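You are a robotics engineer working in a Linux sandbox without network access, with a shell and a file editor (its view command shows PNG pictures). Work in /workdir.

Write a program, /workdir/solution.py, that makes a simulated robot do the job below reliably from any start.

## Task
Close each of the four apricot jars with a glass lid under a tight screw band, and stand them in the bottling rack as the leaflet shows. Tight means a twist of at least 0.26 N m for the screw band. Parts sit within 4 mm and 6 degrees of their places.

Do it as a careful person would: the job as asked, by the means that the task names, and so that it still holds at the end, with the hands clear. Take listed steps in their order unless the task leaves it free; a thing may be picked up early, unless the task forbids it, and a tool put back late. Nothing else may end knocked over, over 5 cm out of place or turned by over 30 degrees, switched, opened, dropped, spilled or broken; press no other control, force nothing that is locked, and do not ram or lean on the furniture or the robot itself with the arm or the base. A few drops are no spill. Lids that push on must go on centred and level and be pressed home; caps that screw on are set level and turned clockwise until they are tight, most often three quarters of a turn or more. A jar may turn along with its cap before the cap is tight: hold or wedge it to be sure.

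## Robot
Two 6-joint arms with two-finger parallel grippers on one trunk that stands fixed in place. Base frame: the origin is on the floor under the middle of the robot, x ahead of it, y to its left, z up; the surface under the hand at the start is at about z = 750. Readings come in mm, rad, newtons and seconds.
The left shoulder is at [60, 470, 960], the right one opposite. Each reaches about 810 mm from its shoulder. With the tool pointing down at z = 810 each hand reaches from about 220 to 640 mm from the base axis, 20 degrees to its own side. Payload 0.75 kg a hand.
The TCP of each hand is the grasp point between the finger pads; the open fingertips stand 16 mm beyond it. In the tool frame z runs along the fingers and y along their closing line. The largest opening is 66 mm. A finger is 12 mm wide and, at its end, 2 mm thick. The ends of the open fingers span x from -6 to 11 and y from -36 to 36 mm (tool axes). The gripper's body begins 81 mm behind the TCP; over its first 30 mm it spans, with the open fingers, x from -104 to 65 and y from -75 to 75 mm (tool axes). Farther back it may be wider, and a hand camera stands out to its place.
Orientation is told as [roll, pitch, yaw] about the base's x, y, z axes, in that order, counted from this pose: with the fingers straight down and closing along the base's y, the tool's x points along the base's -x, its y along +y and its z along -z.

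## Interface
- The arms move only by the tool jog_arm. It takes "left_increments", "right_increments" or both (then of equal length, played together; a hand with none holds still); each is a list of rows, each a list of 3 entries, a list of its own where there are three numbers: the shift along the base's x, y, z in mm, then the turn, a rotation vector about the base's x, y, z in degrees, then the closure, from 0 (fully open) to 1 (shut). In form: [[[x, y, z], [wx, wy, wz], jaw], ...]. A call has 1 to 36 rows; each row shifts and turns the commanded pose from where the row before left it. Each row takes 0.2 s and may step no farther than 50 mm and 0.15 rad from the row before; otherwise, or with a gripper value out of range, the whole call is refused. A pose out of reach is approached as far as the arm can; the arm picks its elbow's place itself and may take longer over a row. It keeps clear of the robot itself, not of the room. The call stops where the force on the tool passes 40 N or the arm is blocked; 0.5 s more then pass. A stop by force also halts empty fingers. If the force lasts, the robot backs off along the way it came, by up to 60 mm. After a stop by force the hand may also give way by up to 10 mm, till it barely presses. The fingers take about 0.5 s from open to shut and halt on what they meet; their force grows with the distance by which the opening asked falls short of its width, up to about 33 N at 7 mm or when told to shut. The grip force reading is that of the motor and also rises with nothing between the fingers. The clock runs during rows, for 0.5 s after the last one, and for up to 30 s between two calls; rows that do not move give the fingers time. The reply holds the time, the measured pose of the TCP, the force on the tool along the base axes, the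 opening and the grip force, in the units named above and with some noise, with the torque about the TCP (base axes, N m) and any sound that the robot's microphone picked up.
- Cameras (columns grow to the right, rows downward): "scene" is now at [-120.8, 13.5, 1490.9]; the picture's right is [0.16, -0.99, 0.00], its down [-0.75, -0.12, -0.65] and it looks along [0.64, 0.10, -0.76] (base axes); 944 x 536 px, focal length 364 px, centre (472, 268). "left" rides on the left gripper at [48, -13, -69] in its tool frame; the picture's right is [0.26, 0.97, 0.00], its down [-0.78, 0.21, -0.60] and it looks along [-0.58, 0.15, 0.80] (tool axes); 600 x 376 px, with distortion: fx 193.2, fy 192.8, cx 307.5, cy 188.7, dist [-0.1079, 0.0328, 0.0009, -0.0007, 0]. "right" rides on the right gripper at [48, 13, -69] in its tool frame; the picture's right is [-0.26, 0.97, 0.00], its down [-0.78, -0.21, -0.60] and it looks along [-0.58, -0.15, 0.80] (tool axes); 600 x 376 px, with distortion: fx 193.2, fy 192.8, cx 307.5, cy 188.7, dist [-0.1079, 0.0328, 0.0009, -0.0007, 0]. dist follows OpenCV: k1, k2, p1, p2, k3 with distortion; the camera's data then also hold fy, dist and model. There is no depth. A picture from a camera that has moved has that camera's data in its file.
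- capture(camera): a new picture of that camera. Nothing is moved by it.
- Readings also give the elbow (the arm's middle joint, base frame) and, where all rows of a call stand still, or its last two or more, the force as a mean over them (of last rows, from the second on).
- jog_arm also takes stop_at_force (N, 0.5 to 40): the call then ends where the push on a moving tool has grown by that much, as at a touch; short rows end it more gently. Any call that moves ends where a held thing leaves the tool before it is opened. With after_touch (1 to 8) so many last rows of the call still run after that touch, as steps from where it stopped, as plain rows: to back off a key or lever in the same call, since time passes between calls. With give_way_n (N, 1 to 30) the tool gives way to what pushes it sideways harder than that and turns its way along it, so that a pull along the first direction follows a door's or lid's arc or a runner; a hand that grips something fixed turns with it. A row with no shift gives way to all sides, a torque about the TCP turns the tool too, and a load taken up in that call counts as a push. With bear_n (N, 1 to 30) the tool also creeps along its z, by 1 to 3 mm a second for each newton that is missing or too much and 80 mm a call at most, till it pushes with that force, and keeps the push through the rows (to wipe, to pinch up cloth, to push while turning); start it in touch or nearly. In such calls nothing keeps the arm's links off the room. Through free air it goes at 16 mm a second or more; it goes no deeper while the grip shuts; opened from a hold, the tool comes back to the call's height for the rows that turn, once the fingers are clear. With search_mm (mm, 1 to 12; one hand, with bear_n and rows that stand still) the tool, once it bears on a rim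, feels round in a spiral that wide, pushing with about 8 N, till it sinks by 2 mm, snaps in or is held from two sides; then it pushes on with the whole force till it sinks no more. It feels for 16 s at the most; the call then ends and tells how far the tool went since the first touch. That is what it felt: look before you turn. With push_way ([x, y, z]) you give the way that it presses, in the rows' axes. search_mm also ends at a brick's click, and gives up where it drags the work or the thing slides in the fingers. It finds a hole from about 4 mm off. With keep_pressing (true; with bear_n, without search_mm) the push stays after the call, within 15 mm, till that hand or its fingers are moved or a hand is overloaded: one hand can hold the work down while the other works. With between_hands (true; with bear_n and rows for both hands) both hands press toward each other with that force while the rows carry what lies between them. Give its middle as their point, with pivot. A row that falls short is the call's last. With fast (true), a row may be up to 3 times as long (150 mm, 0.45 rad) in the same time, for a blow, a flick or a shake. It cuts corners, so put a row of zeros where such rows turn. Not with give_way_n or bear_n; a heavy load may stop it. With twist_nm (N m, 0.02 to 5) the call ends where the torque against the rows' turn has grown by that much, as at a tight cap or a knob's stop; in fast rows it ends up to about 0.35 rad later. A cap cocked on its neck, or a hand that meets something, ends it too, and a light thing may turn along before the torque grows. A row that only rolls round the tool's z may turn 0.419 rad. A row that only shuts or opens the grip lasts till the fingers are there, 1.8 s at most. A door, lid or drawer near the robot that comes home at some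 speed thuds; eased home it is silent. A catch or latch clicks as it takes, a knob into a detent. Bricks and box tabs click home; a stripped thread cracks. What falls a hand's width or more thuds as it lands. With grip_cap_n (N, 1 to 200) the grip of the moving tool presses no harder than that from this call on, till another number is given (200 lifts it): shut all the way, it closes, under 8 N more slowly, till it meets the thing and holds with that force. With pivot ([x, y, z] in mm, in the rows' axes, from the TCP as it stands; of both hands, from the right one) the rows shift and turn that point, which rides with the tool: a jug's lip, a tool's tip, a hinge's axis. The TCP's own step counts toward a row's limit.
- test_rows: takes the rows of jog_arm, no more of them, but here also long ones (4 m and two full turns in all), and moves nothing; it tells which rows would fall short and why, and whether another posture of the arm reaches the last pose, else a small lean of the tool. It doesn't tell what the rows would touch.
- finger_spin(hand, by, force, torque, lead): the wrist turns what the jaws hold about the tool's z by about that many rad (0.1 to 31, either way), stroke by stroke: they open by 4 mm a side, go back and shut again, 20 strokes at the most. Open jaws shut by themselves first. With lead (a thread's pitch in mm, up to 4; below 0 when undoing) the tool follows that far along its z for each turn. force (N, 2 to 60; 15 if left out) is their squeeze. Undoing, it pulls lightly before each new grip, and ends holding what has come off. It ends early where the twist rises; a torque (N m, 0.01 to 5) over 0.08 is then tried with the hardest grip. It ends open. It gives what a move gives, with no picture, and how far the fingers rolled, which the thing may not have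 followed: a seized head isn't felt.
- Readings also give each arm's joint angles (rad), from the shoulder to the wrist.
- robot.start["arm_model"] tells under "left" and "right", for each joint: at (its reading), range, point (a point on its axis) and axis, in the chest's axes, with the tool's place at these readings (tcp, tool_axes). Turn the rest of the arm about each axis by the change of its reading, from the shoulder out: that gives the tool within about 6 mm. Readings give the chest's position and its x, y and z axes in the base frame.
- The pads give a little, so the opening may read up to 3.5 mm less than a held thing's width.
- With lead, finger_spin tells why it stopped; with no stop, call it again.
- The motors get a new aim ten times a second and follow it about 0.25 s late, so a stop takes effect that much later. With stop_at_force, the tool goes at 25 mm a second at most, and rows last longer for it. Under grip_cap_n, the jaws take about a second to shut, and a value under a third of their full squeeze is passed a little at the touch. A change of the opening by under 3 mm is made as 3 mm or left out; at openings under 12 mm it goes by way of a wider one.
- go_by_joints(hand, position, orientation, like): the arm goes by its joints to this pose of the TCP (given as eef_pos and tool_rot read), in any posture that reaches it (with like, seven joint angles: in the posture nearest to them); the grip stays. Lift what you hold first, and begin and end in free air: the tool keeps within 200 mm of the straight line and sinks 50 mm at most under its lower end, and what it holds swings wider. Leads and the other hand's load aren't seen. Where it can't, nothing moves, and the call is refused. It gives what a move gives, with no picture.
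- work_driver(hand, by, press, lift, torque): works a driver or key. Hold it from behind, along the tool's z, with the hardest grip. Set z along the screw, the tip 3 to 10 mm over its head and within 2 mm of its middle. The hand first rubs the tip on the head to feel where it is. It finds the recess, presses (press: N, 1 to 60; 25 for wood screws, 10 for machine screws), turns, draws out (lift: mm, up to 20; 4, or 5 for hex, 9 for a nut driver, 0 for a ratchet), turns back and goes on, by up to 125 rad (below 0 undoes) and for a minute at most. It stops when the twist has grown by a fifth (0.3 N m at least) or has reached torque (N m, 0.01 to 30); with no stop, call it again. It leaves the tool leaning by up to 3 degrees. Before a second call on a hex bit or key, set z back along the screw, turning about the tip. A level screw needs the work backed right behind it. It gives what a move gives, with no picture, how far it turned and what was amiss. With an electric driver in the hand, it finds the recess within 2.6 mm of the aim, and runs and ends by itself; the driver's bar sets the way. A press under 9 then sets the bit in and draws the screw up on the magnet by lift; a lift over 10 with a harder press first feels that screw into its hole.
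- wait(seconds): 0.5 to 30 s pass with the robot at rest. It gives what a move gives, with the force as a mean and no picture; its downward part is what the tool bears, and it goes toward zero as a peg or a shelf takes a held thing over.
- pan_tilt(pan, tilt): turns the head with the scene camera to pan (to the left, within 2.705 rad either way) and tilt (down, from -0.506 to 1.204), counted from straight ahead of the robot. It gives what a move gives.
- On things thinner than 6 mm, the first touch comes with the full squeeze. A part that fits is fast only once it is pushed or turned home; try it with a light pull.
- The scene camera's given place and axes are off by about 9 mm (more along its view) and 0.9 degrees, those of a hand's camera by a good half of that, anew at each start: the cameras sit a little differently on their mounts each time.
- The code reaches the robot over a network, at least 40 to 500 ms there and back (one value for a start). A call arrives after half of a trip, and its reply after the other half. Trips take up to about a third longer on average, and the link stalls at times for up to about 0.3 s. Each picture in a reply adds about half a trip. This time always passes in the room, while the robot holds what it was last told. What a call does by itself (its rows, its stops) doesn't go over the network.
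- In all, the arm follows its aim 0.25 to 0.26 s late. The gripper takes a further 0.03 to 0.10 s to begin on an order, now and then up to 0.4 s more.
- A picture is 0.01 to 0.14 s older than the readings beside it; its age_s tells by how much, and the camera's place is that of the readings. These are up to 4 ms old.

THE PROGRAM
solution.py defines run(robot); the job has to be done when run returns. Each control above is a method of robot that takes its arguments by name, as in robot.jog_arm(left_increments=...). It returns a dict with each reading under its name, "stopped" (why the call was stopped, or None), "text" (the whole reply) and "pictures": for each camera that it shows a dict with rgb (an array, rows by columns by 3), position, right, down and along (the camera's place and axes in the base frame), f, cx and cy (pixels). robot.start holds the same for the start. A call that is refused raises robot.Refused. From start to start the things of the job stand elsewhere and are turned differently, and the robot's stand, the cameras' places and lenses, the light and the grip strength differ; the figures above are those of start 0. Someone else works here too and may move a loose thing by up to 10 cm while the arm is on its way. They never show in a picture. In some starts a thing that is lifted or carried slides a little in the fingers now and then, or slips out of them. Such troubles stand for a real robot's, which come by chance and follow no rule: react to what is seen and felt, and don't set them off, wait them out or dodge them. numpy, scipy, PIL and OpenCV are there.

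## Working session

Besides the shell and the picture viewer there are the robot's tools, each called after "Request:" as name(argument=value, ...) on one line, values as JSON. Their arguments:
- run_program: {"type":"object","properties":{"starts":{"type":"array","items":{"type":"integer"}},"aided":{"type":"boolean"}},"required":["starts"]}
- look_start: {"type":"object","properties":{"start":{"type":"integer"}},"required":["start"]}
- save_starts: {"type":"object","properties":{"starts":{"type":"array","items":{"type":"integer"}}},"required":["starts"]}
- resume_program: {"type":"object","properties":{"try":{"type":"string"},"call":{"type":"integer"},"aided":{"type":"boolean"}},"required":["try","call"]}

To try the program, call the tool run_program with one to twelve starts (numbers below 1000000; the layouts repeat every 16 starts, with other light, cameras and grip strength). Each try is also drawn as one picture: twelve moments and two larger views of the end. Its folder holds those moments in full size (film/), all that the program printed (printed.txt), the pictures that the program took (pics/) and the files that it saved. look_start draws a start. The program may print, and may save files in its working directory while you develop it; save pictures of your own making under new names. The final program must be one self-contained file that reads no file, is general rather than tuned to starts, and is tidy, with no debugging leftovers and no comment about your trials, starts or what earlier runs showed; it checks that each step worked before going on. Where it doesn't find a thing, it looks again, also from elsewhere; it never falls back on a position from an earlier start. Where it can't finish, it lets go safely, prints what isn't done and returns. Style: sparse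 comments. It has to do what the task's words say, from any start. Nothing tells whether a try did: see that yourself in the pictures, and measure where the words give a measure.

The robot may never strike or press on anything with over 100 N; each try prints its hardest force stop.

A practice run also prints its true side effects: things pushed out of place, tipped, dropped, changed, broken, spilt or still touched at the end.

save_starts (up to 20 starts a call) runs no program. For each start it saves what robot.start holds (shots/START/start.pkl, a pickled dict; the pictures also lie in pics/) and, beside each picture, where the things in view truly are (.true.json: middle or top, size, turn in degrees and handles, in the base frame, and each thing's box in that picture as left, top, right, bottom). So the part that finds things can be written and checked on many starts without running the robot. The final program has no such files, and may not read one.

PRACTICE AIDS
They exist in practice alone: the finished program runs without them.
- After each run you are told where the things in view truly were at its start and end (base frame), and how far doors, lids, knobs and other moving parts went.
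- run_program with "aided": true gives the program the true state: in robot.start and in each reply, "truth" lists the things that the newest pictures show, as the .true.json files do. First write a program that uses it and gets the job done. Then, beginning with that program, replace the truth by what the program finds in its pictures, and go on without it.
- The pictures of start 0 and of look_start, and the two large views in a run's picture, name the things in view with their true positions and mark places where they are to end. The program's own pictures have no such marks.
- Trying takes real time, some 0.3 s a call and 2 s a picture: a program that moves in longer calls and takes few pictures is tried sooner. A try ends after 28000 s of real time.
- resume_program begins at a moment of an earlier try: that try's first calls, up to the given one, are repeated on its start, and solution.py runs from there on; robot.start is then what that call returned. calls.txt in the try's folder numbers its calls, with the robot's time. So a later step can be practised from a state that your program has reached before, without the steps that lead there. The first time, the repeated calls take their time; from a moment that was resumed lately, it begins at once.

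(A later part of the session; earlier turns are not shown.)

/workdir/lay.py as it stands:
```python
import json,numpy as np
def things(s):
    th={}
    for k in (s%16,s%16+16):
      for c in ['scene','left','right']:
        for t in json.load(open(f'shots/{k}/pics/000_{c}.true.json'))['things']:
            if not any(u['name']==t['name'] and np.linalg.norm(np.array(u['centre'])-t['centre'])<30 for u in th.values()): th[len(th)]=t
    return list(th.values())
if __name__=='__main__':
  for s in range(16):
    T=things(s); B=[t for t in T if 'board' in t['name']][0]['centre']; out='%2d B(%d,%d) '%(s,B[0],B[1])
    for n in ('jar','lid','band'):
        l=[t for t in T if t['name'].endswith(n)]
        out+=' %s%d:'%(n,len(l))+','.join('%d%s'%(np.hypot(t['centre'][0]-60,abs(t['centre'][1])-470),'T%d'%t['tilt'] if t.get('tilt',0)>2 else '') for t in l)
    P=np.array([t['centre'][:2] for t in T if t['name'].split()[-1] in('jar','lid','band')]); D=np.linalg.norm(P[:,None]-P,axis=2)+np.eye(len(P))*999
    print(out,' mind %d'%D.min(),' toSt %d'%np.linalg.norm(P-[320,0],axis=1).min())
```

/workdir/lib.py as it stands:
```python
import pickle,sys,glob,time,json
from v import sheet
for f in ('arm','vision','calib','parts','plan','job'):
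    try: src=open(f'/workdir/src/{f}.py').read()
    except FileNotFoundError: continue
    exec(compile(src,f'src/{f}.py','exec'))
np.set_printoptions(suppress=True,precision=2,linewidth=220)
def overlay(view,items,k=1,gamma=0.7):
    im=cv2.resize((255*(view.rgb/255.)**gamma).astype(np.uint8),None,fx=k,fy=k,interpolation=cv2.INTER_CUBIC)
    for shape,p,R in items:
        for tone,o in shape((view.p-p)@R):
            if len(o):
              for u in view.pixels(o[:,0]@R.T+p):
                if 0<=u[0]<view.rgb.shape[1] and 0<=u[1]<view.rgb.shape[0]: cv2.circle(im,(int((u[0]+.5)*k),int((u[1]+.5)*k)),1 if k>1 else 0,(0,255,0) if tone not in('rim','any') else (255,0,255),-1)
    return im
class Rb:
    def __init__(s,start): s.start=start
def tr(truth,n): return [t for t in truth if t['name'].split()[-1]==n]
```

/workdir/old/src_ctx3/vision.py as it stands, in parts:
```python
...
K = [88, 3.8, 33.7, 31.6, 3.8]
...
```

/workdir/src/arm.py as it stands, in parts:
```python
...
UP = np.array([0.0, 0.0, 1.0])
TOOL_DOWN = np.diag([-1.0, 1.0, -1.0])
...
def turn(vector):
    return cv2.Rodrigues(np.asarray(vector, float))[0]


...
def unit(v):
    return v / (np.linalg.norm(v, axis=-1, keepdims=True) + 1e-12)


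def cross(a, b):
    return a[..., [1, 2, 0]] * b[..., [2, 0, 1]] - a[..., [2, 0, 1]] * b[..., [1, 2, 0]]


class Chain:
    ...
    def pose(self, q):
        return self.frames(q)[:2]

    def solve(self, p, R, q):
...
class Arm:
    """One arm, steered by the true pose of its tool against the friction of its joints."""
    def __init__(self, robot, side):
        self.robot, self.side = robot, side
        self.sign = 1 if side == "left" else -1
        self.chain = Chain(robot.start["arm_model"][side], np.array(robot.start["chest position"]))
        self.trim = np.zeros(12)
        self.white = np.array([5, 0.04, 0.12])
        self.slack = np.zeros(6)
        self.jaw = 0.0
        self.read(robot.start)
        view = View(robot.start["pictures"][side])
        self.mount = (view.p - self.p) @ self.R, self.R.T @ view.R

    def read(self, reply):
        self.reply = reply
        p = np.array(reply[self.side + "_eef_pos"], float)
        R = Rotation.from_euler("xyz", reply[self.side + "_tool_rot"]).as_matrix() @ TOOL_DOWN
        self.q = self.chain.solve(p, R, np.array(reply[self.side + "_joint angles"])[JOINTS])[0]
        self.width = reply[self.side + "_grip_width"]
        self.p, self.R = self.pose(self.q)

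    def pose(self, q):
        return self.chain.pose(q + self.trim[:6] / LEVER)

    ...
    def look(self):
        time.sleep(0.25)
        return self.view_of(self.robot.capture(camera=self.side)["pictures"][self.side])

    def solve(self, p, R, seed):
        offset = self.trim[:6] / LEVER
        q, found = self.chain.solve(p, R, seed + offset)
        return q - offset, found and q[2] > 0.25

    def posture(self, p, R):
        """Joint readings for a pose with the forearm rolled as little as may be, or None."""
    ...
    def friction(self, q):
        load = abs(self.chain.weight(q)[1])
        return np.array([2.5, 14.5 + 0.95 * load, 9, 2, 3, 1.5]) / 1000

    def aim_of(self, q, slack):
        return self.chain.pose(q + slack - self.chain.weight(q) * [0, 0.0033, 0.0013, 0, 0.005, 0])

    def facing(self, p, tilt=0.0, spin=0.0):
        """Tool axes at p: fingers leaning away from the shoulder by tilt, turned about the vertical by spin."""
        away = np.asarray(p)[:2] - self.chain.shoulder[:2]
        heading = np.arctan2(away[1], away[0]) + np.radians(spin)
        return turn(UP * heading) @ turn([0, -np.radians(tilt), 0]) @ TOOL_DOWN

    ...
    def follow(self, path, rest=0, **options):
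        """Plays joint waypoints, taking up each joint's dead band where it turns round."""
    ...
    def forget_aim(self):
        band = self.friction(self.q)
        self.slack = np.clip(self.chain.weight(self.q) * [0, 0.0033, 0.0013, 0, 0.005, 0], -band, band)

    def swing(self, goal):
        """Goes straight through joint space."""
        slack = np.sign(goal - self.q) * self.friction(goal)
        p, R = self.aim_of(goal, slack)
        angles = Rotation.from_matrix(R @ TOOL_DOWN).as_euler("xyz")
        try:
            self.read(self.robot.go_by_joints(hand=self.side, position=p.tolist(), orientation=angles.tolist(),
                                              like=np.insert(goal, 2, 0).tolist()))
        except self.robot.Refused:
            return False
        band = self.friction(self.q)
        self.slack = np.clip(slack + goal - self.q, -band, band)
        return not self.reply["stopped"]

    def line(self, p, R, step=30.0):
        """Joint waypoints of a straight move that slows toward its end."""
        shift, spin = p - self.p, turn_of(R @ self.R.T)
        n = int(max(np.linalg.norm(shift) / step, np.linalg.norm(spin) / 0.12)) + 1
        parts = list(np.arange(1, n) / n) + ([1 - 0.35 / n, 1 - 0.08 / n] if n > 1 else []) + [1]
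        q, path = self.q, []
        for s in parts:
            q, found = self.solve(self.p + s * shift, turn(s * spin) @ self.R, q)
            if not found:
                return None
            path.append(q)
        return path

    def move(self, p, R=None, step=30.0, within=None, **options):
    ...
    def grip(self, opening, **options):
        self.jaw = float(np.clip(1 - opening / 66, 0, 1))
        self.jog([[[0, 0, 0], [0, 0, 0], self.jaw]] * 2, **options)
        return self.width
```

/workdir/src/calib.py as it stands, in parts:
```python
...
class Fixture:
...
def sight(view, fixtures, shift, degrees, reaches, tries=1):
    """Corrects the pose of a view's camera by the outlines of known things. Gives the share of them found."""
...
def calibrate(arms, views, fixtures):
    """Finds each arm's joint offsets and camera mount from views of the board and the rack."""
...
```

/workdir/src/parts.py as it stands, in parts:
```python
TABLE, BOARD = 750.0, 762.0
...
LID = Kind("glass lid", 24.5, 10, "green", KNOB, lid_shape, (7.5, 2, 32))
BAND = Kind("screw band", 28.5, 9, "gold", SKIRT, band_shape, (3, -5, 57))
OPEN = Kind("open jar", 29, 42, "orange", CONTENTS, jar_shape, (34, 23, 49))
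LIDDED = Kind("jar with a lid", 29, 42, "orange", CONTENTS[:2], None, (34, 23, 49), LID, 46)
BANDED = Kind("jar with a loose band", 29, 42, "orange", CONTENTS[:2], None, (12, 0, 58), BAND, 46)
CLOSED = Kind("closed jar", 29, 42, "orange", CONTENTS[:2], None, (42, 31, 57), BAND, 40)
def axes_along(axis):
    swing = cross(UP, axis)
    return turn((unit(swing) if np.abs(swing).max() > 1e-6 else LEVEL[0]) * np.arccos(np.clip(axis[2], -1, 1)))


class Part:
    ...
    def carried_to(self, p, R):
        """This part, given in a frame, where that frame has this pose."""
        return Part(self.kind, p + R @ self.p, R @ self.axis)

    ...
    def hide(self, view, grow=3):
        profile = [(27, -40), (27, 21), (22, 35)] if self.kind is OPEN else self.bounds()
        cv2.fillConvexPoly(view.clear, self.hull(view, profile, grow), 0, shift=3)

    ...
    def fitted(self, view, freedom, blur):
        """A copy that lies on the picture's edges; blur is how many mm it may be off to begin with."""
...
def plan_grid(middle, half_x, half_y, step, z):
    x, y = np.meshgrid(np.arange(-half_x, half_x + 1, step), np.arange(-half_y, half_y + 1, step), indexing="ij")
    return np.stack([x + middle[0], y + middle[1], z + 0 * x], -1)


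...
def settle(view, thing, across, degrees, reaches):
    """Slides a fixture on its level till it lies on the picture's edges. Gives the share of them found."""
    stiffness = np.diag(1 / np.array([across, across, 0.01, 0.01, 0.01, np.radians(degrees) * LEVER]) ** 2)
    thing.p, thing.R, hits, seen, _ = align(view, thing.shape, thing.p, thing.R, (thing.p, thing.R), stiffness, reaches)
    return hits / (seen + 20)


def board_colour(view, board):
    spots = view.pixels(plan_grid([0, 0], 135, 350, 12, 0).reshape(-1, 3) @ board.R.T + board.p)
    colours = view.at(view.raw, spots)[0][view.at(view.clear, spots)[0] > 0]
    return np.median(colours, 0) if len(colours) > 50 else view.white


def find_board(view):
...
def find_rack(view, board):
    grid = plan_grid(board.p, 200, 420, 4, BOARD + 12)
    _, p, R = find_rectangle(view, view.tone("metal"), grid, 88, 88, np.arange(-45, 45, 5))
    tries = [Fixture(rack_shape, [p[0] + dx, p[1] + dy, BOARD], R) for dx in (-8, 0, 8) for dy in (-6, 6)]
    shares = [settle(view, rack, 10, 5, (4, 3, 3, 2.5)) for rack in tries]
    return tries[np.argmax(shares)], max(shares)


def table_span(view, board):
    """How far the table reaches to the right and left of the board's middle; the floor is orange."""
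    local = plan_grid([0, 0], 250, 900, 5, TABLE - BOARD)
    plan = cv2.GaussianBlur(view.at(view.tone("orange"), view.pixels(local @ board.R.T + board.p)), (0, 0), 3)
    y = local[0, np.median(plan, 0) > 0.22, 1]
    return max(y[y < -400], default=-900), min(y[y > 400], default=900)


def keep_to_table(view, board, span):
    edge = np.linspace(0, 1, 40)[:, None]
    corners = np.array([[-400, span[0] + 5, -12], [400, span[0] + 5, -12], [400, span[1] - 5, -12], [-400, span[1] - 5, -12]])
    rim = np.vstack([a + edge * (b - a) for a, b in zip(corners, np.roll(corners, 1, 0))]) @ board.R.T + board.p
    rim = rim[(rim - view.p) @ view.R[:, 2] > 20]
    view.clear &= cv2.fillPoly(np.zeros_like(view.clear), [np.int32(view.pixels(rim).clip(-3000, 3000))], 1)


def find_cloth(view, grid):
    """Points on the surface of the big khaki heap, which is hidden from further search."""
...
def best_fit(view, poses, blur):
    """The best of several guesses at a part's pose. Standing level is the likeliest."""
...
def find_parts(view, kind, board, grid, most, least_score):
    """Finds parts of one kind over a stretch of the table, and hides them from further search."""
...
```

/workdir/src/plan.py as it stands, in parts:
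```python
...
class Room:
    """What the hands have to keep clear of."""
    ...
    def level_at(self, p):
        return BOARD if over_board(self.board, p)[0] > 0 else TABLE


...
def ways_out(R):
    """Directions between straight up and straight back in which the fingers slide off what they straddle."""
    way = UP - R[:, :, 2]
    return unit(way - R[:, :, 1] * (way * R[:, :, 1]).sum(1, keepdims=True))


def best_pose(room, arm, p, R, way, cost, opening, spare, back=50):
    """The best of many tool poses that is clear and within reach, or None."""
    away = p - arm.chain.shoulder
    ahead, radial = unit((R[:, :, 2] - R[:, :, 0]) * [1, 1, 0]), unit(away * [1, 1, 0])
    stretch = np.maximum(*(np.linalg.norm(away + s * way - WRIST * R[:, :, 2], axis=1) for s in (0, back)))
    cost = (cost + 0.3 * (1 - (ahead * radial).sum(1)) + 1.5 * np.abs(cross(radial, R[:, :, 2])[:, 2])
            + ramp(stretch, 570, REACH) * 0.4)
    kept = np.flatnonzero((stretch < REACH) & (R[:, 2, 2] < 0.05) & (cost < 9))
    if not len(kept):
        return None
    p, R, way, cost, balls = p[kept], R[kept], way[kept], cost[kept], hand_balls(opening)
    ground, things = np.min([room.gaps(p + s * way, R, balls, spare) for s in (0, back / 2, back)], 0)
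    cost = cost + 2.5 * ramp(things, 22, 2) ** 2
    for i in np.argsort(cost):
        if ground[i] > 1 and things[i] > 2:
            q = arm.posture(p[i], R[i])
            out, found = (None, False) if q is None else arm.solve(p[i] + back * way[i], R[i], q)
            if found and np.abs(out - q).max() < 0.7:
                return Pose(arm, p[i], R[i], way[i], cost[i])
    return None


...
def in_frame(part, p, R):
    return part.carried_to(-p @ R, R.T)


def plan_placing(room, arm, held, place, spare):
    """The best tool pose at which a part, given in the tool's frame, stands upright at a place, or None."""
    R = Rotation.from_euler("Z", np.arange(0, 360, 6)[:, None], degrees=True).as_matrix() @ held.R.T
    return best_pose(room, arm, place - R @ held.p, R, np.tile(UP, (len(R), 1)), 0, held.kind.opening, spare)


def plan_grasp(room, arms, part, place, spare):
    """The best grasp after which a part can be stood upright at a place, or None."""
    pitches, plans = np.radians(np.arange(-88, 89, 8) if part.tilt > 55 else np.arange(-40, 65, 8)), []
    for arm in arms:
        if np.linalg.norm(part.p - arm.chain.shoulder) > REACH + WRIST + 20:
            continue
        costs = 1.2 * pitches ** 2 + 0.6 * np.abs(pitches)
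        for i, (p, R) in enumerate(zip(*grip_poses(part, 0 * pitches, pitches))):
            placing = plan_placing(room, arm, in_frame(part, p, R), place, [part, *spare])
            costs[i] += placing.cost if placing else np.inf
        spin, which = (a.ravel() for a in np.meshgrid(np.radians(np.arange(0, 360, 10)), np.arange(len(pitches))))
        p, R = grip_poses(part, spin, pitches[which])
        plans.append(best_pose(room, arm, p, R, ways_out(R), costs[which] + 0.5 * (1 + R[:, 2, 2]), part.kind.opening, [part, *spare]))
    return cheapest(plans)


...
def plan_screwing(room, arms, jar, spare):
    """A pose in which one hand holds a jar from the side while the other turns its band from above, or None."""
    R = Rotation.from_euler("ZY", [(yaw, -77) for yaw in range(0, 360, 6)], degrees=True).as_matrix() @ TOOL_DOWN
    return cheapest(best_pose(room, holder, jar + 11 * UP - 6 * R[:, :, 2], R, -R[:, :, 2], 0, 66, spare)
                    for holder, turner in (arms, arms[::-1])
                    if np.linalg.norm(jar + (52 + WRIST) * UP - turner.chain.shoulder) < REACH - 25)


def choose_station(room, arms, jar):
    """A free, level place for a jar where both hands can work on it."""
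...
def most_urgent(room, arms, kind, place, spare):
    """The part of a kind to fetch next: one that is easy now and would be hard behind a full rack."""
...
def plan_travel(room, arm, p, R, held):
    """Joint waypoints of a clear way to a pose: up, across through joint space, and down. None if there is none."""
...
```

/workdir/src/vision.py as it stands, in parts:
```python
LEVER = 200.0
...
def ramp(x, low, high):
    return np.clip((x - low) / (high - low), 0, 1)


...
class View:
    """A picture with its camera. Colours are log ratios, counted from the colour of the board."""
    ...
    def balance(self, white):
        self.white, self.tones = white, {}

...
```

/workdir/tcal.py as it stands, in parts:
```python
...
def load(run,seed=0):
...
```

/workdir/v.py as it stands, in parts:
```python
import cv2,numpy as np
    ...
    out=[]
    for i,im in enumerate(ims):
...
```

```bash
cd /workdir; python3 - <<'E'
s=open('src/plan.py').read()
s=s.replace("costs = 1.2 * pitches ** 2 + 0.6 * np.abs(pitches)","costs = 0.4 * pitches ** 2 + 0.2 * np.abs(pitches)")
s=s.replace('''        plans.append(best_pose(room, arm, p, R, ways_out(R), costs[which] + 0.5 * (1 + R[:, 2, 2]), part.kind.opening, [part, *spare]))
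''','''        lean = np.arccos(np.clip(-R[:, 2, 2], -1, 1))
        cost = costs[which] + lean ** 2 + 0.4 * lean
        plans.append(best_pose(room, arm, p, R, ways_out(R), cost, part.kind.opening, [part, *spare]))
''')
s=s.replace("cost = cost + 2.5 * ramp(things, 22, 2) ** 2","cost = cost + 2.5 * ramp(things, 22, 2) ** 2 + 2 * ramp(things, 4, 2)")
open('src/plan.py','w').write(s)
E
cat > src/job.py <<'E'


class Trouble(Exception):
    """A step did not work out."""


def require(condition, trouble):
    if not condition:
        raise Trouble(trouble)


class Job:
    def __init__(self, robot):
        self.robot = robot
        self.arms = [Arm(robot, "left"), Arm(robot, "right")]
        self.held = {arm: None for arm in self.arms}
        self.room = self.eye = self.jar = self.station = None
        self.racked = {}

    def travel(self, arm, p, R):
        plan = plan_travel(self.room, arm, p, R, self.held[arm])
        require(plan, "no clear way for the %s arm" % arm.side)
        rise, route, fall = plan
        require(not rise or arm.move(arm.p + rise * UP), "the arm was stopped")
        for goal in route:
            require(arm.swing(goal), "the arm was stopped")
        require(not fall or arm.move(p, R), "the arm was stopped")

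    def park(self, arm):
        p = arm.chain.shoulder + [250, 120 * arm.sign, 40]
        if np.linalg.norm(arm.p - p) < 40:
            return
        if self.room:
            self.travel(arm, p, arm.facing(p))
        else:
            require(arm.swing(arm.posture(p, arm.facing(p))), "the arm was stopped")

    def scene_view(self):
        time.sleep(0.25)
        view = View(self.robot.capture(camera="scene")["pictures"]["scene"])
        if self.eye:
            view.p, view.R = self.eye
            view.balance(board_colour(view, self.room.board))
        return view

    def find_fixtures(self):
        for pan, tilt in ((0, 0.85), (0.25, 0.75), (-0.25, 0.75), (0, 0.95)):
            self.robot.pan_tilt(pan=pan, tilt=tilt)
            view = self.scene_view()
            board, board_share = find_board(view)
            rack, rack_share = find_rack(view, board)
            if min(board_share, rack_share) > 0.45:
                self.room, self.eye = Room(board, rack), (view.p, view.R)
                self.room.span = table_span(view, board)
                return
        raise Trouble("the board and the rack were not found")

    def calibration_views(self, arm):
        """Pictures of the board and the rack from varied postures of one arm."""
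        board, rack, side = self.room.board, self.room.rack.p, arm.sign
        corner, far, near = (board.p + board.R @ [x, y * side, 0] for x, y in ((-110, 300), (100, 300), (-150, 60)))
        views = []
        for target, tilt, spin, z in ((corner, 0, 0, 925), (far, 20, 0, 915), (corner, 15, -70, 930), (rack, 25, -70, 930),
                                      (near, 0, -130, 925), (rack, 0, 0, 1010), (rack, 30, 0, 915), (rack, 25, 70, 930),
                                      (near, 0, 135, 920), (rack, 48, 20, 915), (rack, 65, 0, 915)):
            R = arm.facing(target, tilt, spin * side)
            ray, eye = R @ [-0.28, 0.07 * side, 0.96], R @ arm.mount[0]
            p = target - eye + ray * max((z - target[2] + eye[2]) / ray[2], -330) * [1, 1, 0]
            p[2] = z
            inward = unit((arm.chain.shoulder - p) * [1, 1, 0])
            p = next((p + s * inward for s in range(0, 400, 20) if arm.posture(p + s * inward, R) is not None), None)
            if p is not None and plan_travel(self.room, arm, p, R, None):
                self.travel(arm, p, R)
                views.append(arm.look())
        self.park(arm)
        return views

    def prepare(self):
        for arm in self.arms:
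            self.park(arm)
        self.find_fixtures()
        self.survey()
        fixtures = [self.room.board, self.room.rack]
        views = [view for arm in self.arms for view in self.calibration_views(arm)]
        require(np.median(calibrate(self.arms, views, fixtures)) > 0.4, "the arms could not be calibrated")
        for arm in self.arms:
            arm.read(arm.reply)
        view = self.scene_view()
        sight(view, fixtures, 12, 1, (12, 8, 6, 4, 3, 2.5), 10)
        self.eye = view.p, view.R

    def survey(self):
        """Finds everything anew, with both arms out of the way."""
        for arm in self.arms:
            self.park(arm)
        room, view = self.room, self.scene_view()
        grid = plan_grid([room.board.p[0] - 40, room.board.p[1]], 320, 640, 4, BOARD)
        keep_to_table(view, room.board, room.span)
        room.cloth = find_cloth(view, grid)
        for jar in self.racked.values():
            jar.hide(view)
        if self.jar:
            here = best_fit(view, [self.jar], 6)
            if here.score < 0.6 or np.linalg.norm(here.p - self.jar.p) > 10:
                found = find_parts(view, self.jar.kind, room.board, grid, 1, 0.6) if self.jar.kind.cover else []
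                self.jar = found[0] if found else None
        room.parts = [*self.racked.values(), *filter(None, [self.jar])]
        if self.jar:
            self.jar.hide(view)
        stage = [OPEN, LIDDED, BANDED, CLOSED].index(self.jar.kind) if self.jar else -1
        missing = {kind: 4 - len(self.racked) - (stage >= used) for kind, used in ((OPEN, 0), (BAND, 2), (LID, 1))}
        for least_score in (1.0, 0.6):
            for kind in missing:
                found = find_parts(view, kind, room.board, grid, missing[kind], least_score)
                missing[kind] -= len(found)
                room.parts += found

    def inspect(self, arm, part):
        """Looks at a resting part with a hand's camera and corrects its pose. Gives how far it was off, in mm."""
        view = arm.look()
        if self.held[arm]:
            self.measure_hold(arm, view).hide(view)
        found = best_fit(view, [part], 7)
        if found.score < 1.25:
            grid = plan_grid(part.p, 75, 75, 3, self.room.level_at(part.p))
            mask = view.clear.copy()
            found = max([found] + find_parts(view, part.kind, self.room.board, grid, 1, 0.6), key=lambda guess: guess.score)
            view.clear = mask
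        found = best_fit(view, [found], 2)
        require(found.score > 0.7, "the %s is not where it was" % part.kind.name)
        change = np.linalg.norm(found.p - part.p) + 30 * np.linalg.norm(found.axis - part.axis)
        part.p, part.axis, part.score = found.p, found.axis, found.score
        return change

    def measure_hold(self, arm, view):
        """Finds how the held part sits in the fingers. Gives it in the base frame."""
        part = self.held[arm].carried_to(arm.p, arm.R)
        require(arm.width > part.kind.width - 6, "the %s slipped out" % part.kind.name)
        axes = np.kron(np.eye(2), arm.R)
        play = np.diag(1 / np.array([4, 1, 4, 0.05 * LEVER, 0.15 * LEVER, 0.05 * LEVER]) ** 2)
        found = max((part.fitted(view, axes @ play @ axes.T, blur) for blur in (3, 9)), key=lambda guess: guess.score)
        if found.score > 0.7:
            self.held[arm], part = in_frame(found, arm.p, arm.R), found
        return part

    def pick(self, part, place, spare=()):
        """Takes a part so that it can be stood at a place. Gives the arm that holds it."""
        room = self.room
        for _ in range(4):
            grasp = plan_grasp(room, self.arms, part, place, spare)
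            require(grasp, "the %s is out of reach" % part.kind.name)
            arm, planned = grasp.arm, Part(part.kind, part.p, part.axis)
            self.park(self.other(arm))
            if abs(arm.width - part.kind.opening) > 3:
                arm.grip(part.kind.opening)
            self.travel(arm, grasp.p + 55 * grasp.way, grasp.R)
            if self.inspect(arm, part) > 9:
                continue
            R = turn(cross(planned.axis, part.axis)) @ grasp.R
            offset = R @ grasp.R.T @ (grasp.p - planned.p)
            require(arm.move(part.p + offset + 24 * grasp.way, R, within=1.0), "the arm was stopped")
            if self.inspect(arm, part) < 5:
                break
            arm.move(arm.p + 30 * grasp.way)
        else:
            raise Trouble("the %s keeps moving" % part.kind.name)
        goal = part.p + offset
        arm.move(goal + 5 * grasp.way, R, step=12)
        arm.move(goal, R)
        require(np.linalg.norm(arm.p - goal) < 5, "the fingers did not get round the %s" % part.kind.name)
        require(abs(arm.grip(0) - part.kind.width + 1) < 5, "the fingers missed the %s" % part.kind.name)
        self.held[arm] = in_frame(part, arm.p, arm.R)
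        self.held[arm].p[1] = 0
        room.parts.remove(part)
        arm.move(arm.p + 35 * UP)
        self.measure_hold(arm, arm.look())
        return arm

    def other(self, arm):
        return self.arms[1 - self.arms.index(arm)]

    def held_at(self, arm, place):
        """The tool pose nearest to the present one at which the held part stands upright at a place."""
        R = axes_along(arm.R @ self.held[arm].axis).T @ arm.R
        return place - R @ self.held[arm].p, R

    def carry(self, arm, place, height, spare=()):
        placing = plan_placing(self.room, arm, self.held[arm], place, spare)
        require(placing, "the %s can't be set down there" % self.held[arm].kind.name)
        self.travel(arm, placing.p + height * UP, placing.R)

    def lower(self, arm, place, above, press):
        """Brings the held part in line a little above a place, then straight down to it."""
        require(arm.move(*self.held_at(arm, place + above * UP), within=0.6), "the arm was stopped")
        arm.move(*self.held_at(arm, place - press * UP), step=8)
        return self.held[arm].carried_to(arm.p, arm.R)

    def let_go(self, arm, back=40):
        part = self.held[arm]
        arm.grip(part.kind.opening if part else 66)
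        self.held[arm] = None
        arm.move(arm.p + back * ways_out(arm.R[None])[0])

    def fetch_jar(self):
        room = self.room
        self.station = choose_station(room, self.arms, self.jar or Part(OPEN, UP))
        require(self.station is not None, "there is no free place to work")
        jar = self.jar or most_urgent(room, self.arms, OPEN, self.station, [])
        require(jar, "no open jar was found within reach")
        arm = self.pick(jar, self.station)
        self.carry(arm, self.station, 30)
        self.measure_hold(arm, arm.look())
        self.lower(arm, self.station, 10, 1.5)
        self.let_go(arm)
        self.jar = Part(jar.kind, self.station)
        room.parts.append(self.jar)
        self.inspect(arm, self.jar)

    def put_on(self, kind, result):
        """Sets a lid or a band on the jar."""
        room, jar = self.room, self.jar
        part = most_urgent(room, self.arms, kind, jar.p + 46 * UP, [jar])
        require(part, "no %s was found within reach" % kind.name)
        arm = self.pick(part, jar.p + 46 * UP, [jar])
        self.carry(arm, jar.p + 46 * UP, 45, [jar])
        self.inspect(arm, jar)
        self.lower(arm, jar.p + 46 * UP, 14 if kind is LID else 24, 0)
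        self.let_go(arm)
        jar.kind = result

    def tighten(self):
        room, jar = self.room, self.jar
        hold = plan_screwing(room, self.arms, jar.p, [jar])
        holder, turner = hold.arm, self.other(hold.arm)
        offset = hold.p - jar.p
        holder.grip(66)
        self.travel(holder, hold.p + 55 * hold.way + 12 * UP, hold.R)
        require(self.inspect(holder, jar) < 15, "the jar was moved")
        holder.move(jar.p + offset + 28 * hold.way, hold.R, within=0.8)
        holder.move(jar.p + offset, hold.R, step=12, within=1)
        require(holder.grip(0) > 52, "the fingers missed the jar")
        toward = (jar.p - turner.chain.shoulder)[:2]
        clear = np.degrees(np.arctan2(*-hold.way[1::-1]) - np.arctan2(*toward[::-1]))
        first = np.clip((clear + 180) % 360 - 180, -100, 100) + 60
        R = turner.facing(jar.p, 0, first)
        turner.read(holder.reply)
        turner.grip(66)
        self.travel(turner, jar.p + 110 * UP, R)
        self.inspect(turner, jar)
        turner.move(jar.p + 80 * UP, R, within=0.8)
        turned = 0
        while turned < 900:
            turner.move(jar.p + max(52, 57 - turned / 90) * UP, R, step=12, within=1)
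            require(turner.grip(0) > 52, "the fingers missed the band")
            turner.move(turner.p - 4 * UP)
            start = turner.q[5]
            tight = not turner.roll(-120, twist_nm=0.3)
            turned += np.degrees(abs(turner.q[5] - start))
            turner.move(turner.p + 2 * UP)
            turner.grip(66)
            if tight:
                break
            turner.roll(np.degrees(abs(turner.q[5] - start)))
        turner.move(turner.p + 55 * UP)
        holder.read(turner.reply)
        holder.grip(66)
        holder.move(holder.p + 50 * hold.way)
        jar.kind = CLOSED

    def rack_jar(self):
        room, jar = self.room, self.jar
        cup = min(set(range(4)) - set(self.racked))
        arm = self.pick(jar, room.cup(cup))
        self.carry(arm, room.cup(cup), 48)
        view = arm.look()
        self.measure_hold(arm, view).hide(view)
        for other in self.racked.values():
            other.hide(view)
        settle(view, room.rack, 3, 1, (8, 6, 4, 3, 2.5))
        self.lower(arm, room.cup(cup), 34, 1)
        self.let_go(arm)
        self.racked[cup], self.jar = Part(CLOSED, room.cup(cup)), None
        room.parts.append(self.racked[cup])

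    def step(self):
        self.survey()
        jar = self.jar
        if jar and jar.kind is CLOSED:
            self.rack_jar()
        elif not jar or jar.tilt > 5 or not plan_screwing(self.room, self.arms, jar.p, [jar]):
            self.fetch_jar()
        elif jar.kind is OPEN:
            self.put_on(LID, LIDDED)
        elif jar.kind is LIDDED:
            self.put_on(BAND, BANDED)
        else:
            self.tighten()

    def work(self):
        self.prepare()
        while len(self.racked) < 4:
            self.step()
        for arm in self.arms:
            self.park(arm)


def run(robot):
    Job(robot).work()
E
python3 - <<'E'
s=open('/workdir/src/arm.py').read()
a=s.index('    def swing('); b=s.index('    def line(')
s=s[:a]+'''    def swing(self, goal, splits=2):
        """Goes straight through joint space."""
        slack = np.sign(goal - self.q) * self.friction(goal)
        p, R = self.aim_of(goal, slack)
        angles = Rotation.from_matrix(R @ TOOL_DOWN).as_euler("xyz")
        try:
            self.read(self.robot.go_by_joints(hand=self.side, position=p.tolist(), orientation=angles.tolist(),
                                              like=np.insert(goal, 2, 0).tolist()))
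        except self.robot.Refused:
            return splits > 0 and self.swing((self.q + goal) / 2, splits - 1) and self.swing(goal, splits - 1)
        band = self.friction(self.q)
        self.slack = np.clip(slack + goal - self.q, -band, band)
        return not self.reply["stopped"]

    def roll(self, degrees, **options):
        """Turns a downward tool about its own axis, anticlockwise as seen from above."""
        step = np.radians(degrees) * self.sign * np.eye(6)[5]
        count = int(abs(degrees) / 8) + 1
        return self.follow([self.q + step * (i + 1) / count for i in range(count)], **options)

'''+s[b:]
open('/workdir/src/arm.py','w').write(s)
E
cat > src/dev.py <<'E'


import pickle, traceback
np.set_printoptions(suppress=True, precision=1, linewidth=220)
LOG = open('log.txt', 'w'); FITS = []; DEV = dict(truth=[], all=[], clock=0, n=0, job=None, B=None)
def say(*a): print('%4d' % DEV['clock'], '#%d' % DEV['n'], *a, file=LOG, flush=True)
class Spy:
    def __init__(s, robot): s.r = robot; s.start = robot.start; s.Refused = robot.Refused
    def __getattr__(s, name):
        def call(**k):
            try: o = getattr(s.r, name)(**k)
            except s.Refused as e: say('   refused', name, str(e)[:150]); raise
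            DEV['n'] += 1; DEV['clock'] = o.get('clock', DEV['clock'])
            if o.get('truth'): DEV['truth'] = o['truth']
            x = [l[:160] for l in o.get('text', '').split('\n') if l and not l.startswith(('clock', 'left_', 'right_', 'chest', 'head', 'left joints', 'right joints'))]
            if name != 'capture' and (o.get('stopped') or any('sound' in l or 'hear' in l for l in x)): say('   reply', name, o.get('stopped'), x)
            return o
        return call
def truth_near(kind, p):
    job = DEV['job']; word = {'glass lid': 'lid', 'screw band': 'band'}.get(kind.name, 'jar')
    l = [t for t in DEV['truth'] if t['name'].endswith(word)]
    if not l or DEV['B'] is None or not job.room: return ''
    b = job.room.board; P = [b.p + b.R @ (np.array(t['centre']) - DEV['B']) for t in l]; i = np.argmin([np.linalg.norm(x - p) for x in P])
    return '%s err %s T%d y%d' % (word, p - P[i], l[i]['tilt'], l[i]['yaw'])
def pdesc(p): return '%s %s T%.0f s%.2f %s' % (p.kind.name, p.p, p.tilt, p.score, truth_near(p.kind, p.p))
def wrap(cls, name, before=None, after=None):
    f = getattr(cls, name)
    def g(*a, **k):
        m = before(*a, **k) if before else None
        try: r = f(*a, **k)
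        except Trouble as e:
            if not hasattr(e, 'told'): e.told = 1; say('!! TROUBLE in', name, e)
            raise
        if after: after(r, m, *a, **k)
        return r
    setattr(cls, name, g)
def keep(tag, arm, part):
    v = DEV['view']; FITS.append(dict(tag=tag, n=DEV['n'], side=arm.side, pic=DEV['pic'], p=v.p, R=v.R, white=v.white, clear=np.packbits(v.clear), kind=part.kind.name, pp=part.p, axis=part.axis, truth=DEV['truth'], tool=(arm.p, arm.R), width=arm.width, board=(DEV['job'].room.board.p, DEV['job'].room.board.R)))
def on_view(r, m, arm, picture): DEV['view'] = r; DEV['pic'] = picture; DEV['clear0'] = r.clear.copy()
wrap(Arm, 'view_of', after=on_view)
wrap(Job, 'inspect', after=lambda r, m, j, arm, part: (say('  inspect', arm.side[0], pdesc(part), 'change %.1f' % r), keep('inspect', arm, part)))
wrap(Job, 'measure_hold', after=lambda r, m, j, arm, view: (say('  hold', arm.side[0], 'w%.1f' % arm.width, j.held[arm].p, np.degrees(j.held[arm].axis[:2]), pdesc(r)), keep('hold', arm, r)))
wrap(Job, 'survey', after=lambda r, m, j: say('survey', ' '.join('%s(%d,%d%s)%.1f' % (p.kind.name.split()[-1][0] if not p.kind.cover else 'J', *p.p[:2], ',T%d' % p.tilt if p.tilt > 1 else '', p.score) for p in j.room.parts)))
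wrap(Job, 'pick', before=lambda j, part, *a: say('pick', pdesc(part)))
wrap(Job, 'lower', after=lambda r, m, j, arm, place, *a: say('  lowered', arm.side[0], 'miss', r.p - place, 'lean %.0f' % np.degrees(np.arccos(-arm.R[2, 2])), pdesc(r)))
wrap(Job, 'let_go', before=lambda j, arm, *a: j.held[arm] and j.held[arm].carried_to(arm.p, arm.R), after=lambda r, m, j, arm, *a: m and say('  let go', truth_near(m.kind, m.p), '|', truth_near(OPEN, m.p - 46 * UP) if m.kind in (LID, BAND) else ''))
wrap(Arm, 'grip', after=lambda r, m, arm, o: o == 0 and say('  grip', arm.side[0], r, arm.p))
wrap(Arm, 'roll', before=lambda arm, d, **k: arm.q[5], after=lambda r, m, arm, d, **k: d < 0 and say('  roll %.0f' % np.degrees(arm.q[5] - m), arm.p, 'Tz', arm.reply[arm.side + '_wrist_torque'][2], 'Fz', arm.reply[arm.side + '_wrist_force'][2], truth_near(BAND, DEV['job'].jar.p + 40 * UP), truth_near(OPEN, DEV['job'].jar.p)))
wrap(Job, 'prepare', after=lambda r, m, j: say('prepared', [a.trim for a in j.arms], j.room.board.p - DEV['B'] if DEV['B'] is not None else j.room.board.p))
for _n in ('fetch_jar', 'put_on', 'tighten', 'rack_jar', 'travel', 'step'): wrap(Job, _n)
def checkpoint(j):
    r = j.room; f = lambda p: p and (p.kind.name, p.p.tolist(), p.axis.tolist())
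    print(repr(dict(n=DEV['n'], trim=[a.trim.tolist() for a in j.arms], white=[a.white.tolist() for a in j.arms], mount=[[m.tolist() for m in a.mount] for a in j.arms], eye=[e.tolist() for e in j.eye], span=[float(x) for x in r.span],
        fx=[(x.p.tolist(), x.R.tolist()) for x in (r.board, r.rack)], jar=f(j.jar), racked={k: f(v) for k, v in j.racked.items()}, B=None if DEV['B'] is None else DEV['B'].tolist())), file=open('states.txt', 'a'))
wrap(Job, 'step', before=checkpoint)
def restore(j):
    S = STATE; K = {k.name: k for k in (OPEN, LIDDED, BANDED, CLOSED)}; f = lambda x: x and Part(K[x[0]], x[1], x[2]); A = np.array
    for i, a in enumerate(j.arms): a.trim, a.white, a.mount = A(S['trim'][i]), A(S['white'][i]), tuple(map(A, S['mount'][i])); a.read(a.reply); a.forget_aim(); a.jaw = 1 - a.width / 66 if a.width < 63 else 0.0
    j.eye = tuple(map(A, S['eye'])); j.room = Room(*[Fixture(s, x[0], A(x[1])) for s, x in zip((board_shape, rack_shape), S['fx'])]); j.room.span = S['span']
    j.jar = f(S['jar']); j.racked = {k: f(v) for k, v in S['racked'].items()}; DEV['B'] = S['B'] and A(S['B']); DEV['n'] = S['n']
    j.room.parts = [*j.racked.values(), *filter(None, [j.jar])]
_run = run
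def run(robot):
    b = [t for t in robot.start.get('truth', []) if 'board' in t['name']]
    if b: DEV['B'] = np.array(b[0]['centre']) + [0, 0, 6.]
    wrap(Job, '__init__', after=lambda r, m, j, *a: DEV.update(job=j))
    if 'STATE' in globals(): Job.prepare = restore
    try: _run(Spy(robot))
    except Exception: say(traceback.format_exc()); print('FAILED', traceback.format_exc()[-300:])
    finally: pickle.dump(FITS, open('fits.pkl', 'wb')); say('end')
E
cat > build.sh <<'E'
#!/bin/bash
# usage: build.sh [final | dev [extra files]]
cd /workdir
cat src/arm.py src/vision.py src/calib.py src/parts.py src/plan.py src/job.py > solution.py
if [ "$1" != final ]; then shift; cat src/dev.py "$@" >> solution.py; fi
python3 -c "import ast;ast.parse(open('solution.py').read())"
E
chmod +x build.sh; ./build.sh dev; python3 - <<'E'
from lib import *
D=pickle.load(open('runs/017_start37/cal.pkl','rb')); rb=Rb(dict(D['start'],pictures=D['first']))
for sd in ('left','right'):
    a=Arm(rb,sd); p=np.array([320,0,850.]); print(sd,np.degrees(a.posture(p,a.facing(p,0,40))),np.degrees(a.posture(p,a.facing(p,0,160))),np.degrees(a.posture(p,a.facing(p,0,-160))))
E
```

```text
left [61.05 43.62 63.09  0.03 73.32 39.94] [ 61.05  43.59  63.15   0.01  73.22 159.94] [  61.05   43.59   63.16   -0.02   73.21 -160.04]
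right [ 61.04  43.52  63.27  -0.04  73.23 -40.03] [  61.04   43.5    63.31   -0.02   73.13 -160.03] [ 61.04  43.5   63.32   0.02  73.13 159.96]
```

Request:
run_program(starts=[49], aided=true)

```text
start 49: the program ran to its end; ended at 93 s after 58 calls; force stops 0; side effects: none; picture: runs/018_start49/film.png
truly, at the start (base frame, mm): apricot preserve jar middle [614.0, 146.0, 804.0], turned 20.0 degrees; glass jar lid middle [537.0, 397.0, 760.0], turned 37.0 degrees; apricot preserve jar middle [713.0, -76.0, 804.0], turned -171.0 degrees; glass jar lid middle [454.0, -340.0, 772.0], turned 10.0 degrees; apricot preserve jar middle [432.0, 151.0, 804.0], turned 62.0 degrees; glass jar lid middle [575.0, 233.0, 772.0], turned 167.0 degrees; apricot preserve jar middle [434.0, -197.0, 804.0], turned 84.0 degrees; glass jar lid middle [603.0, -190.0, 772.0], turned 120.0 degrees; screw band middle [630.0, 320.0, 771.0], turned -90.0 degrees; screw band middle [615.0, -379.0, 771.0], turned -144.0 degrees; screw band middle [525.0, 320.0, 771.0], turned -90.0 degrees; screw band middle [710.0, -334.0, 771.0], turned 21.0 degrees; bottling rack middle [555.0, -10.0, 784.0], turned -90.0 degrees; bottling board middle [570.0, -10.0, 756.0], turned -90.0 degrees
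truly, at the end (base frame, mm): apricot preserve jar middle [614.0, 146.0, 804.0], turned 20.0 degrees; glass jar lid middle [537.0, 397.0, 760.0], turned 37.0 degrees; apricot preserve jar middle [713.0, -76.0, 804.0], turned -171.0 degrees; glass jar lid middle [454.0, -340.0, 772.0], turned 10.0 degrees; apricot preserve jar middle [432.0, 151.0, 804.0], turned 62.0 degrees; glass jar lid middle [575.0, 233.0, 772.0], turned 167.0 degrees; apricot preserve jar middle [434.0, -197.0, 804.0], turned 84.0 degrees; glass jar lid middle [603.0, -190.0, 772.0], turned 120.0 degrees; screw band middle [630.0, 320.0, 771.0], turned -90.0 degrees; screw band middle [615.0, -379.0, 771.0], turned -144.0 degrees; screw band middle [525.0, 320.0, 771.0], turned -90.0 degrees; screw band middle [710.0, -334.0, 771.0], turned 21.0 degrees; bottling board middle [570.0, -10.0, 756.0], turned -90.0 degrees; bottling rack middle [555.0, -10.0, 784.0], turned -90.0 degrees; apricot batch leaflet middle [872.0, 262.0, 883.0], turned -93.0 degrees
FAILED ) < 5, "the fingers did not get round the %s" % part.kind.name)
    ~~~~~~~^^^^^^^^^^^^^^^^^^^^^^^^^^^^^^^^^^^^^^^^^^^^^^^^^^^^^^^^^^^^^^^^^^^^^^^^^^^^^^^^^^^^^^^^^^^
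  File "solution.py", line 989, in require
    raise Trouble(trouble)
<run_path>.Trouble: the fingers did not get round the open jar
```

```bash
cd /workdir; ls runs/018_start49; cut -c1-260 runs/018_start49/log.txt | head -40; tail -8 runs/018_start49/calls.txt | cut -c1-400
```

```text
calls.txt
film
film.png
fits.pkl
log.txt
pics
printed.txt
solution.py
states.txt
   6 #5 survey j(416,-188)1.2 j(606,146)1.1 j(416,152)1.2 b(601,-376)1.5 b(695,-330)1.4 b(513,325)1.4 b(618,325)1.2 l(556,234)1.3 l(584,-186)1.3 l(435,-335)1.3 l(517,394)1.1 j(692,-71)0.9
  75 #52 prepared [array([-0.5, -1.3,  0.3, -0.6,  1.4, 11.9, -2.4,  1.4, -2. ,  1.3,  0.8, -0.8]), array([ 2.7,  0.9, -2.4, -3. , -3.6, -0.9, -0.7, -4.4,  1.8, -1.1,  0.8,  0.1])] [2.2 3.6 0. ]
  75 #53 survey j(435,-190)1.2 j(618,145)1.1 j(432,150)1.2 b(621,-377)1.5 b(716,-331)1.4 b(527,323)1.4 b(632,324)1.2 l(571,233)1.2 l(603,-187)1.3 l(455,-337)1.3 l(530,392)1.1 j(710,-71)0.9
  75 #53 pick open jar [710.2 -71.1 804. ] T0 s0.88 jar err [-5.5  0.2  0. ] T0 y-171
  88 #55   inspect r open jar [714.6 -72.8 804. ] T0 s1.33 jar err [-1.1 -1.5 -0. ] T0 y-171 change 4.7
  91 #57   inspect r open jar [714.5 -72.3 804. ] T0 s1.13 jar err [-1.2 -1.  -0. ] T0 y-171 change 0.5
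  93 #58 !! TROUBLE in pick the fingers did not get round the open jar
  93 #58 Traceback (most recent call last):
  File "solution.py", line 1356, in run
    try: _run(Spy(robot))
         ~~~~^^^^^^^^^^^^
  File "solution.py", line 1288, in run
    Job(robot).work()
    ~~~~~~~~~~~~~~~^^
  File "solution.py", line 1282, in work
    self.step()
    ~~~~~~~~~^^
  File "solution.py", line 1318, in g
    try: r = f(*a, **k)
             ~^^^^^^^^^
  File "solution.py", line 1318, in g
    try: r = f(*a, **k)
             ~^^^^^^^^^
  File "solution.py", line 1271, in step
    self.fetch_jar()
    ~~~~~~~~~~~~~~^^
  File "solution.py", line 1318, in g
    try: r = f(*a, **k)
             ~^^^^^^^^^
  File "solution.py", line 1190, in fetch_jar
    arm = self.pick(jar, self.station)
  File "solution.py", line 1318, in g
    try: r = f(*a, **k)
             ~^^^^^^^^^
  File "solution.py", line 1150, in pick
    require(np.linalg.norm(arm.p - goal) < 5, "the fingers did not get round the %s" % part.kind.name)
    ~~~~~~~^^^^^^^^^^^^^^^^^^^^^^^^^^^^^^^^^^^^^^^^^^^^^^^^^^^^^^^^^^^^^^^^^^^^^^^^^^^^^^^^^^^^^^^^^^^
  File "solution.py", line 989, in require
    raise Trouble(trouble)
<run_path>.Trouble: the fingers did not get round the open jar
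51 75.6 s go_by_joints
52 82.6 s capture
53 83.4 s capture
54 88.8 s go_by_joints
55 89.3 s capture
56 91.0 s jog_arm
57 91.5 s capture
58 93.2 s jog_arm
```

```bash
cd /workdir; cat > /tmp/t.py <<'E'
from lib import *
F=pickle.load(open('runs/018_start49/fits.pkl','rb')); S=eval(open('runs/018_start49/states.txt').readline())
D=pickle.load(open('runs/017_start37/cal.pkl','rb')); rb=Rb(dict(D['start'],pictures=D['first'])); a=Arm(rb,'right'); a.trim=np.array(S['trim'][1])
for f in F:
    p,R=f['tool']; q=a.posture(p,R); print(p,np.degrees(q),np.linalg.norm(p-WRIST*R[:,2]-a.chain.shoulder))
w=ways_out(R[None])[0]
for s in (5,10,19,24):
    q1,ok=a.solve(p-s*w,R,q); print(s,np.degrees(q1),ok,np.linalg.norm(p-s*w-WRIST*R[:,2]-a.chain.shoulder))
E
PYTHONPATH=. python3 /tmp/t.py
```

```text
Traceback (most recent call last):
  File "/tmp/t.py", line 1, in <module>
    from lib import *
  File "/workdir/lib.py", line 2, in <module>
    from v import sheet
  File "/workdir/v.py", line 1, in <module>
    import cv2,numpy as np
ModuleNotFoundError: No module named 'cv2'
```

```bash
cd /workdir; cp /tmp/t.py t.py; python3 t.py
```

```text
[683.77 -86.59 890.41] [31.26 54.17 52.44 -4.82 19.06  6.87] 568.3486823713296
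[702.03 -80.2  863.38] [30.83 62.18 42.1  -3.15 20.88  4.81] 584.9374532871897
5 [30.82 63.46 40.4  -3.05 21.3   4.71] True 587.2082471666985
10 [30.82 64.79 38.58 -2.94 21.79  4.59] True 589.5127028513208
19 [30.8  67.41 34.85 -2.73 22.9   4.36] True 593.7442960833723
24 [30.8  68.03 32.55 -2.61 23.64  4.23] False 596.1409148968239
```

```bash
cd /workdir; python3 - <<'E'
s=open('src/plan.py').read()
s=s.replace("            if found and np.abs(out - q).max() < 0.7:","            if found and np.abs(out - q).max() < 0.7 and np.minimum(q - arm.chain.low, arm.chain.high - q).min() > 0.085:")
open('src/plan.py','w').write(s)
s=open('src/dev.py').read()
s=s.replace("except Exception: say(traceback.format_exc()); print('FAILED', traceback.format_exc()[-300:])","except Exception as e: say(repr(e), [(f.name, f.lineno) for f in traceback.extract_tb(e.__traceback__) if f.name != 'g']); print('FAILED', repr(e))")
s+='''wrap(Arm, 'line', after=lambda r, m, arm, p, *a: r is None and say('  NO LINE', arm.side, arm.p, p, np.degrees(arm.q)))
'''
open('src/dev.py','w').write(s)
E
cat > res.sh <<'E'
#!/bin/bash
# usage: res.sh RUN LINE [extra]  -> builds a dev solution that resumes from that checkpoint; prints the call number
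cd /workdir
echo "STATE = $(sed -n ${2}p runs/$1/states.txt)" > /tmp/state.py
./build.sh dev /tmp/state.py $3
python3 -c "exec(open('/tmp/state.py').read()); print('call',STATE['n'])"
E
chmod +x res.sh; ./res.sh 018_start49 1; (python3 tplan.py 0 1 2 4 5 6 > /tmp/o1 & python3 tplan.py 9 10 12 13 14 >/tmp/o2; wait); cat /tmp/o1 /tmp/o2
```

```text
call 52
0 t18  | (320,0 r0.4) r1.5/p40 r0.0/p0 l0.0/p0 r0.3/p15 | (320,0 r0.4) l0.0/p0 r0.0/p0 l0.0/p0 l1.2/p31 | (320,0 r0.4) r0.0/p0 l0.1/p0 r0.3/p16 r0.0/p0 | (320,0 r0.4) l0.0/p0 l0.0/p0 r1.3/p47T19 r0.3/p15
1 t14  | (340,0 l0.2) l0.0/p0 r0.0/p0 r0.1/p0 r1.0/p31 | (340,0 l0.2) r0.0/p0 l0.0/p0 l0.1/p7 l1.2/p39 | (340,0 l0.2) l0.5/p23 r0.3/p16 l0.0/p0 r0.3/p15 | (340,0 l0.2) NONE(713,-76,T0) l0.0/p0 r0.7/p24 l0.5/p23
2 t15  | (280,40 r0.6) l1.1/p31 r0.1/p0 r0.0/p0 l0.4/p15 | (320,0 l0.4) l0.0/p0 l0.0/p0 r0.0/p0 l0.1/p8 | (320,0 l0.4) l0.1/p7 l0.0/p0 l0.0/p0 l0.0/p0 | (320,0 l0.4) r0.4/p16 r0.3/p16 l0.4/p16T18 l0.0/p0
4 t15  | (340,0 l0.2) l0.0/p0 l0.0/p0 r0.0/p0 l1.1/p31 | (340,0 l0.2) l0.0/p0 l0.0/p0 l0.1/p0 l0.5/p23 | (340,0 l0.2) r1.4/p40 r0.6/p24 r0.0/p0 l0.4/p15 | (340,0 l0.2) r4.0/p72T73 r0.6/p24 l0.1/p7 l0.1/p8
5 t14  | (340,0 l0.2) l0.0/p0 l0.0/p0 l0.0/p0 r1.0/p31 | (340,0 l0.2) r0.0/p0 l0.1/p7 r0.0/p0 l1.2/p39 | (340,0 l0.2) r0.0/p0 r0.5/p24 r0.0/p0 r0.3/p15 | (340,0 l0.2) l0.5/p23 r1.9/p48 l0.1/p7 l0.5/p23
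6 t16  | (320,-20 r0.5) l0.0/p0 r0.0/p0 r1.9/p47T20 r0.1/p0 | (320,0 l0.4) l0.2/p7 r0.0/p0 r0.0/p0 r0.4/p15 | (320,0 l0.4) r0.3/p8 l0.5/p23 l0.1/p7 r0.0/p0 | (320,0 l0.4) r0.3/p8 l0.6/p23 l0.2/p7 r0.0/p0
9 t17  | (320,0 l0.4) l2.1/p55 l0.0/p0 l0.0/p0 r0.9/p31 | (320,0 l0.4) r0.0/p0 l0.0/p0 r0.0/p0 l0.5/p15 | (320,0 l0.4) l0.0/p0 r0.0/p0 l0.0/p0 r0.3/p15 | (320,0 l0.4) l0.3/p15 r0.5/p24 r0.1/p8 l0.1/p0
10 t19  | (320,-40 l0.4) l1.4/p39 r0.0/p0 l0.1/p7 l0.7/p23 | (320,-40 l0.4) r0.0/p0 l0.2/p7 r0.4/p8 l0.3/p15 | (320,0 l0.4) l0.0/p0 l0.0/p0 l0.0/p0 l0.2/p8 | (320,0 l0.4) r0.3/p16 l0.6/p32T33 r1.8/p48 l0.0/p0
12 t14  | (320,0 r0.4) r1.4/p40 l0.0/p0 r0.0/p0 r0.3/p15 | (320,0 r0.4) r0.0/p0 l0.0/p0 r0.1/p8 l1.2/p31 | (320,0 l0.4) l0.0/p0 r0.5/p16 l0.0/p0 r0.0/p0 | (320,0 l0.4) l0.3/p15 r0.7/p24 l0.4/p16T19 r0.3/p15
13 t18  | (320,0 l0.4) r0.0/p0 l0.0/p0 l0.0/p0 r0.9/p31 | (320,0 l0.4) r0.0/p0 l0.0/p0 l0.0/p0 l0.5/p15 | (320,0 l0.4) l0.0/p0 r0.0/p0 r0.4/p16 r0.3/p15 | (320,0 l0.4) l1.8/p80T90 r1.2/p32 r0.7/p24 l0.1/p0
14 t17  | (340,0 l0.2) r1.5/p40 r0.0/p0 r0.0/p0 r1.0/p31 | (340,0 l0.2) l0.0/p0 l0.0/p0 l0.0/p0 l1.2/p39 | (340,0 l0.2) r0.0/p0 r0.1/p8 r0.0/p0 r0.3/p15 | (340,0 l0.2) l0.1/p7 l0.7/p32T37 l0.1/p7 l0.5/p23
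```

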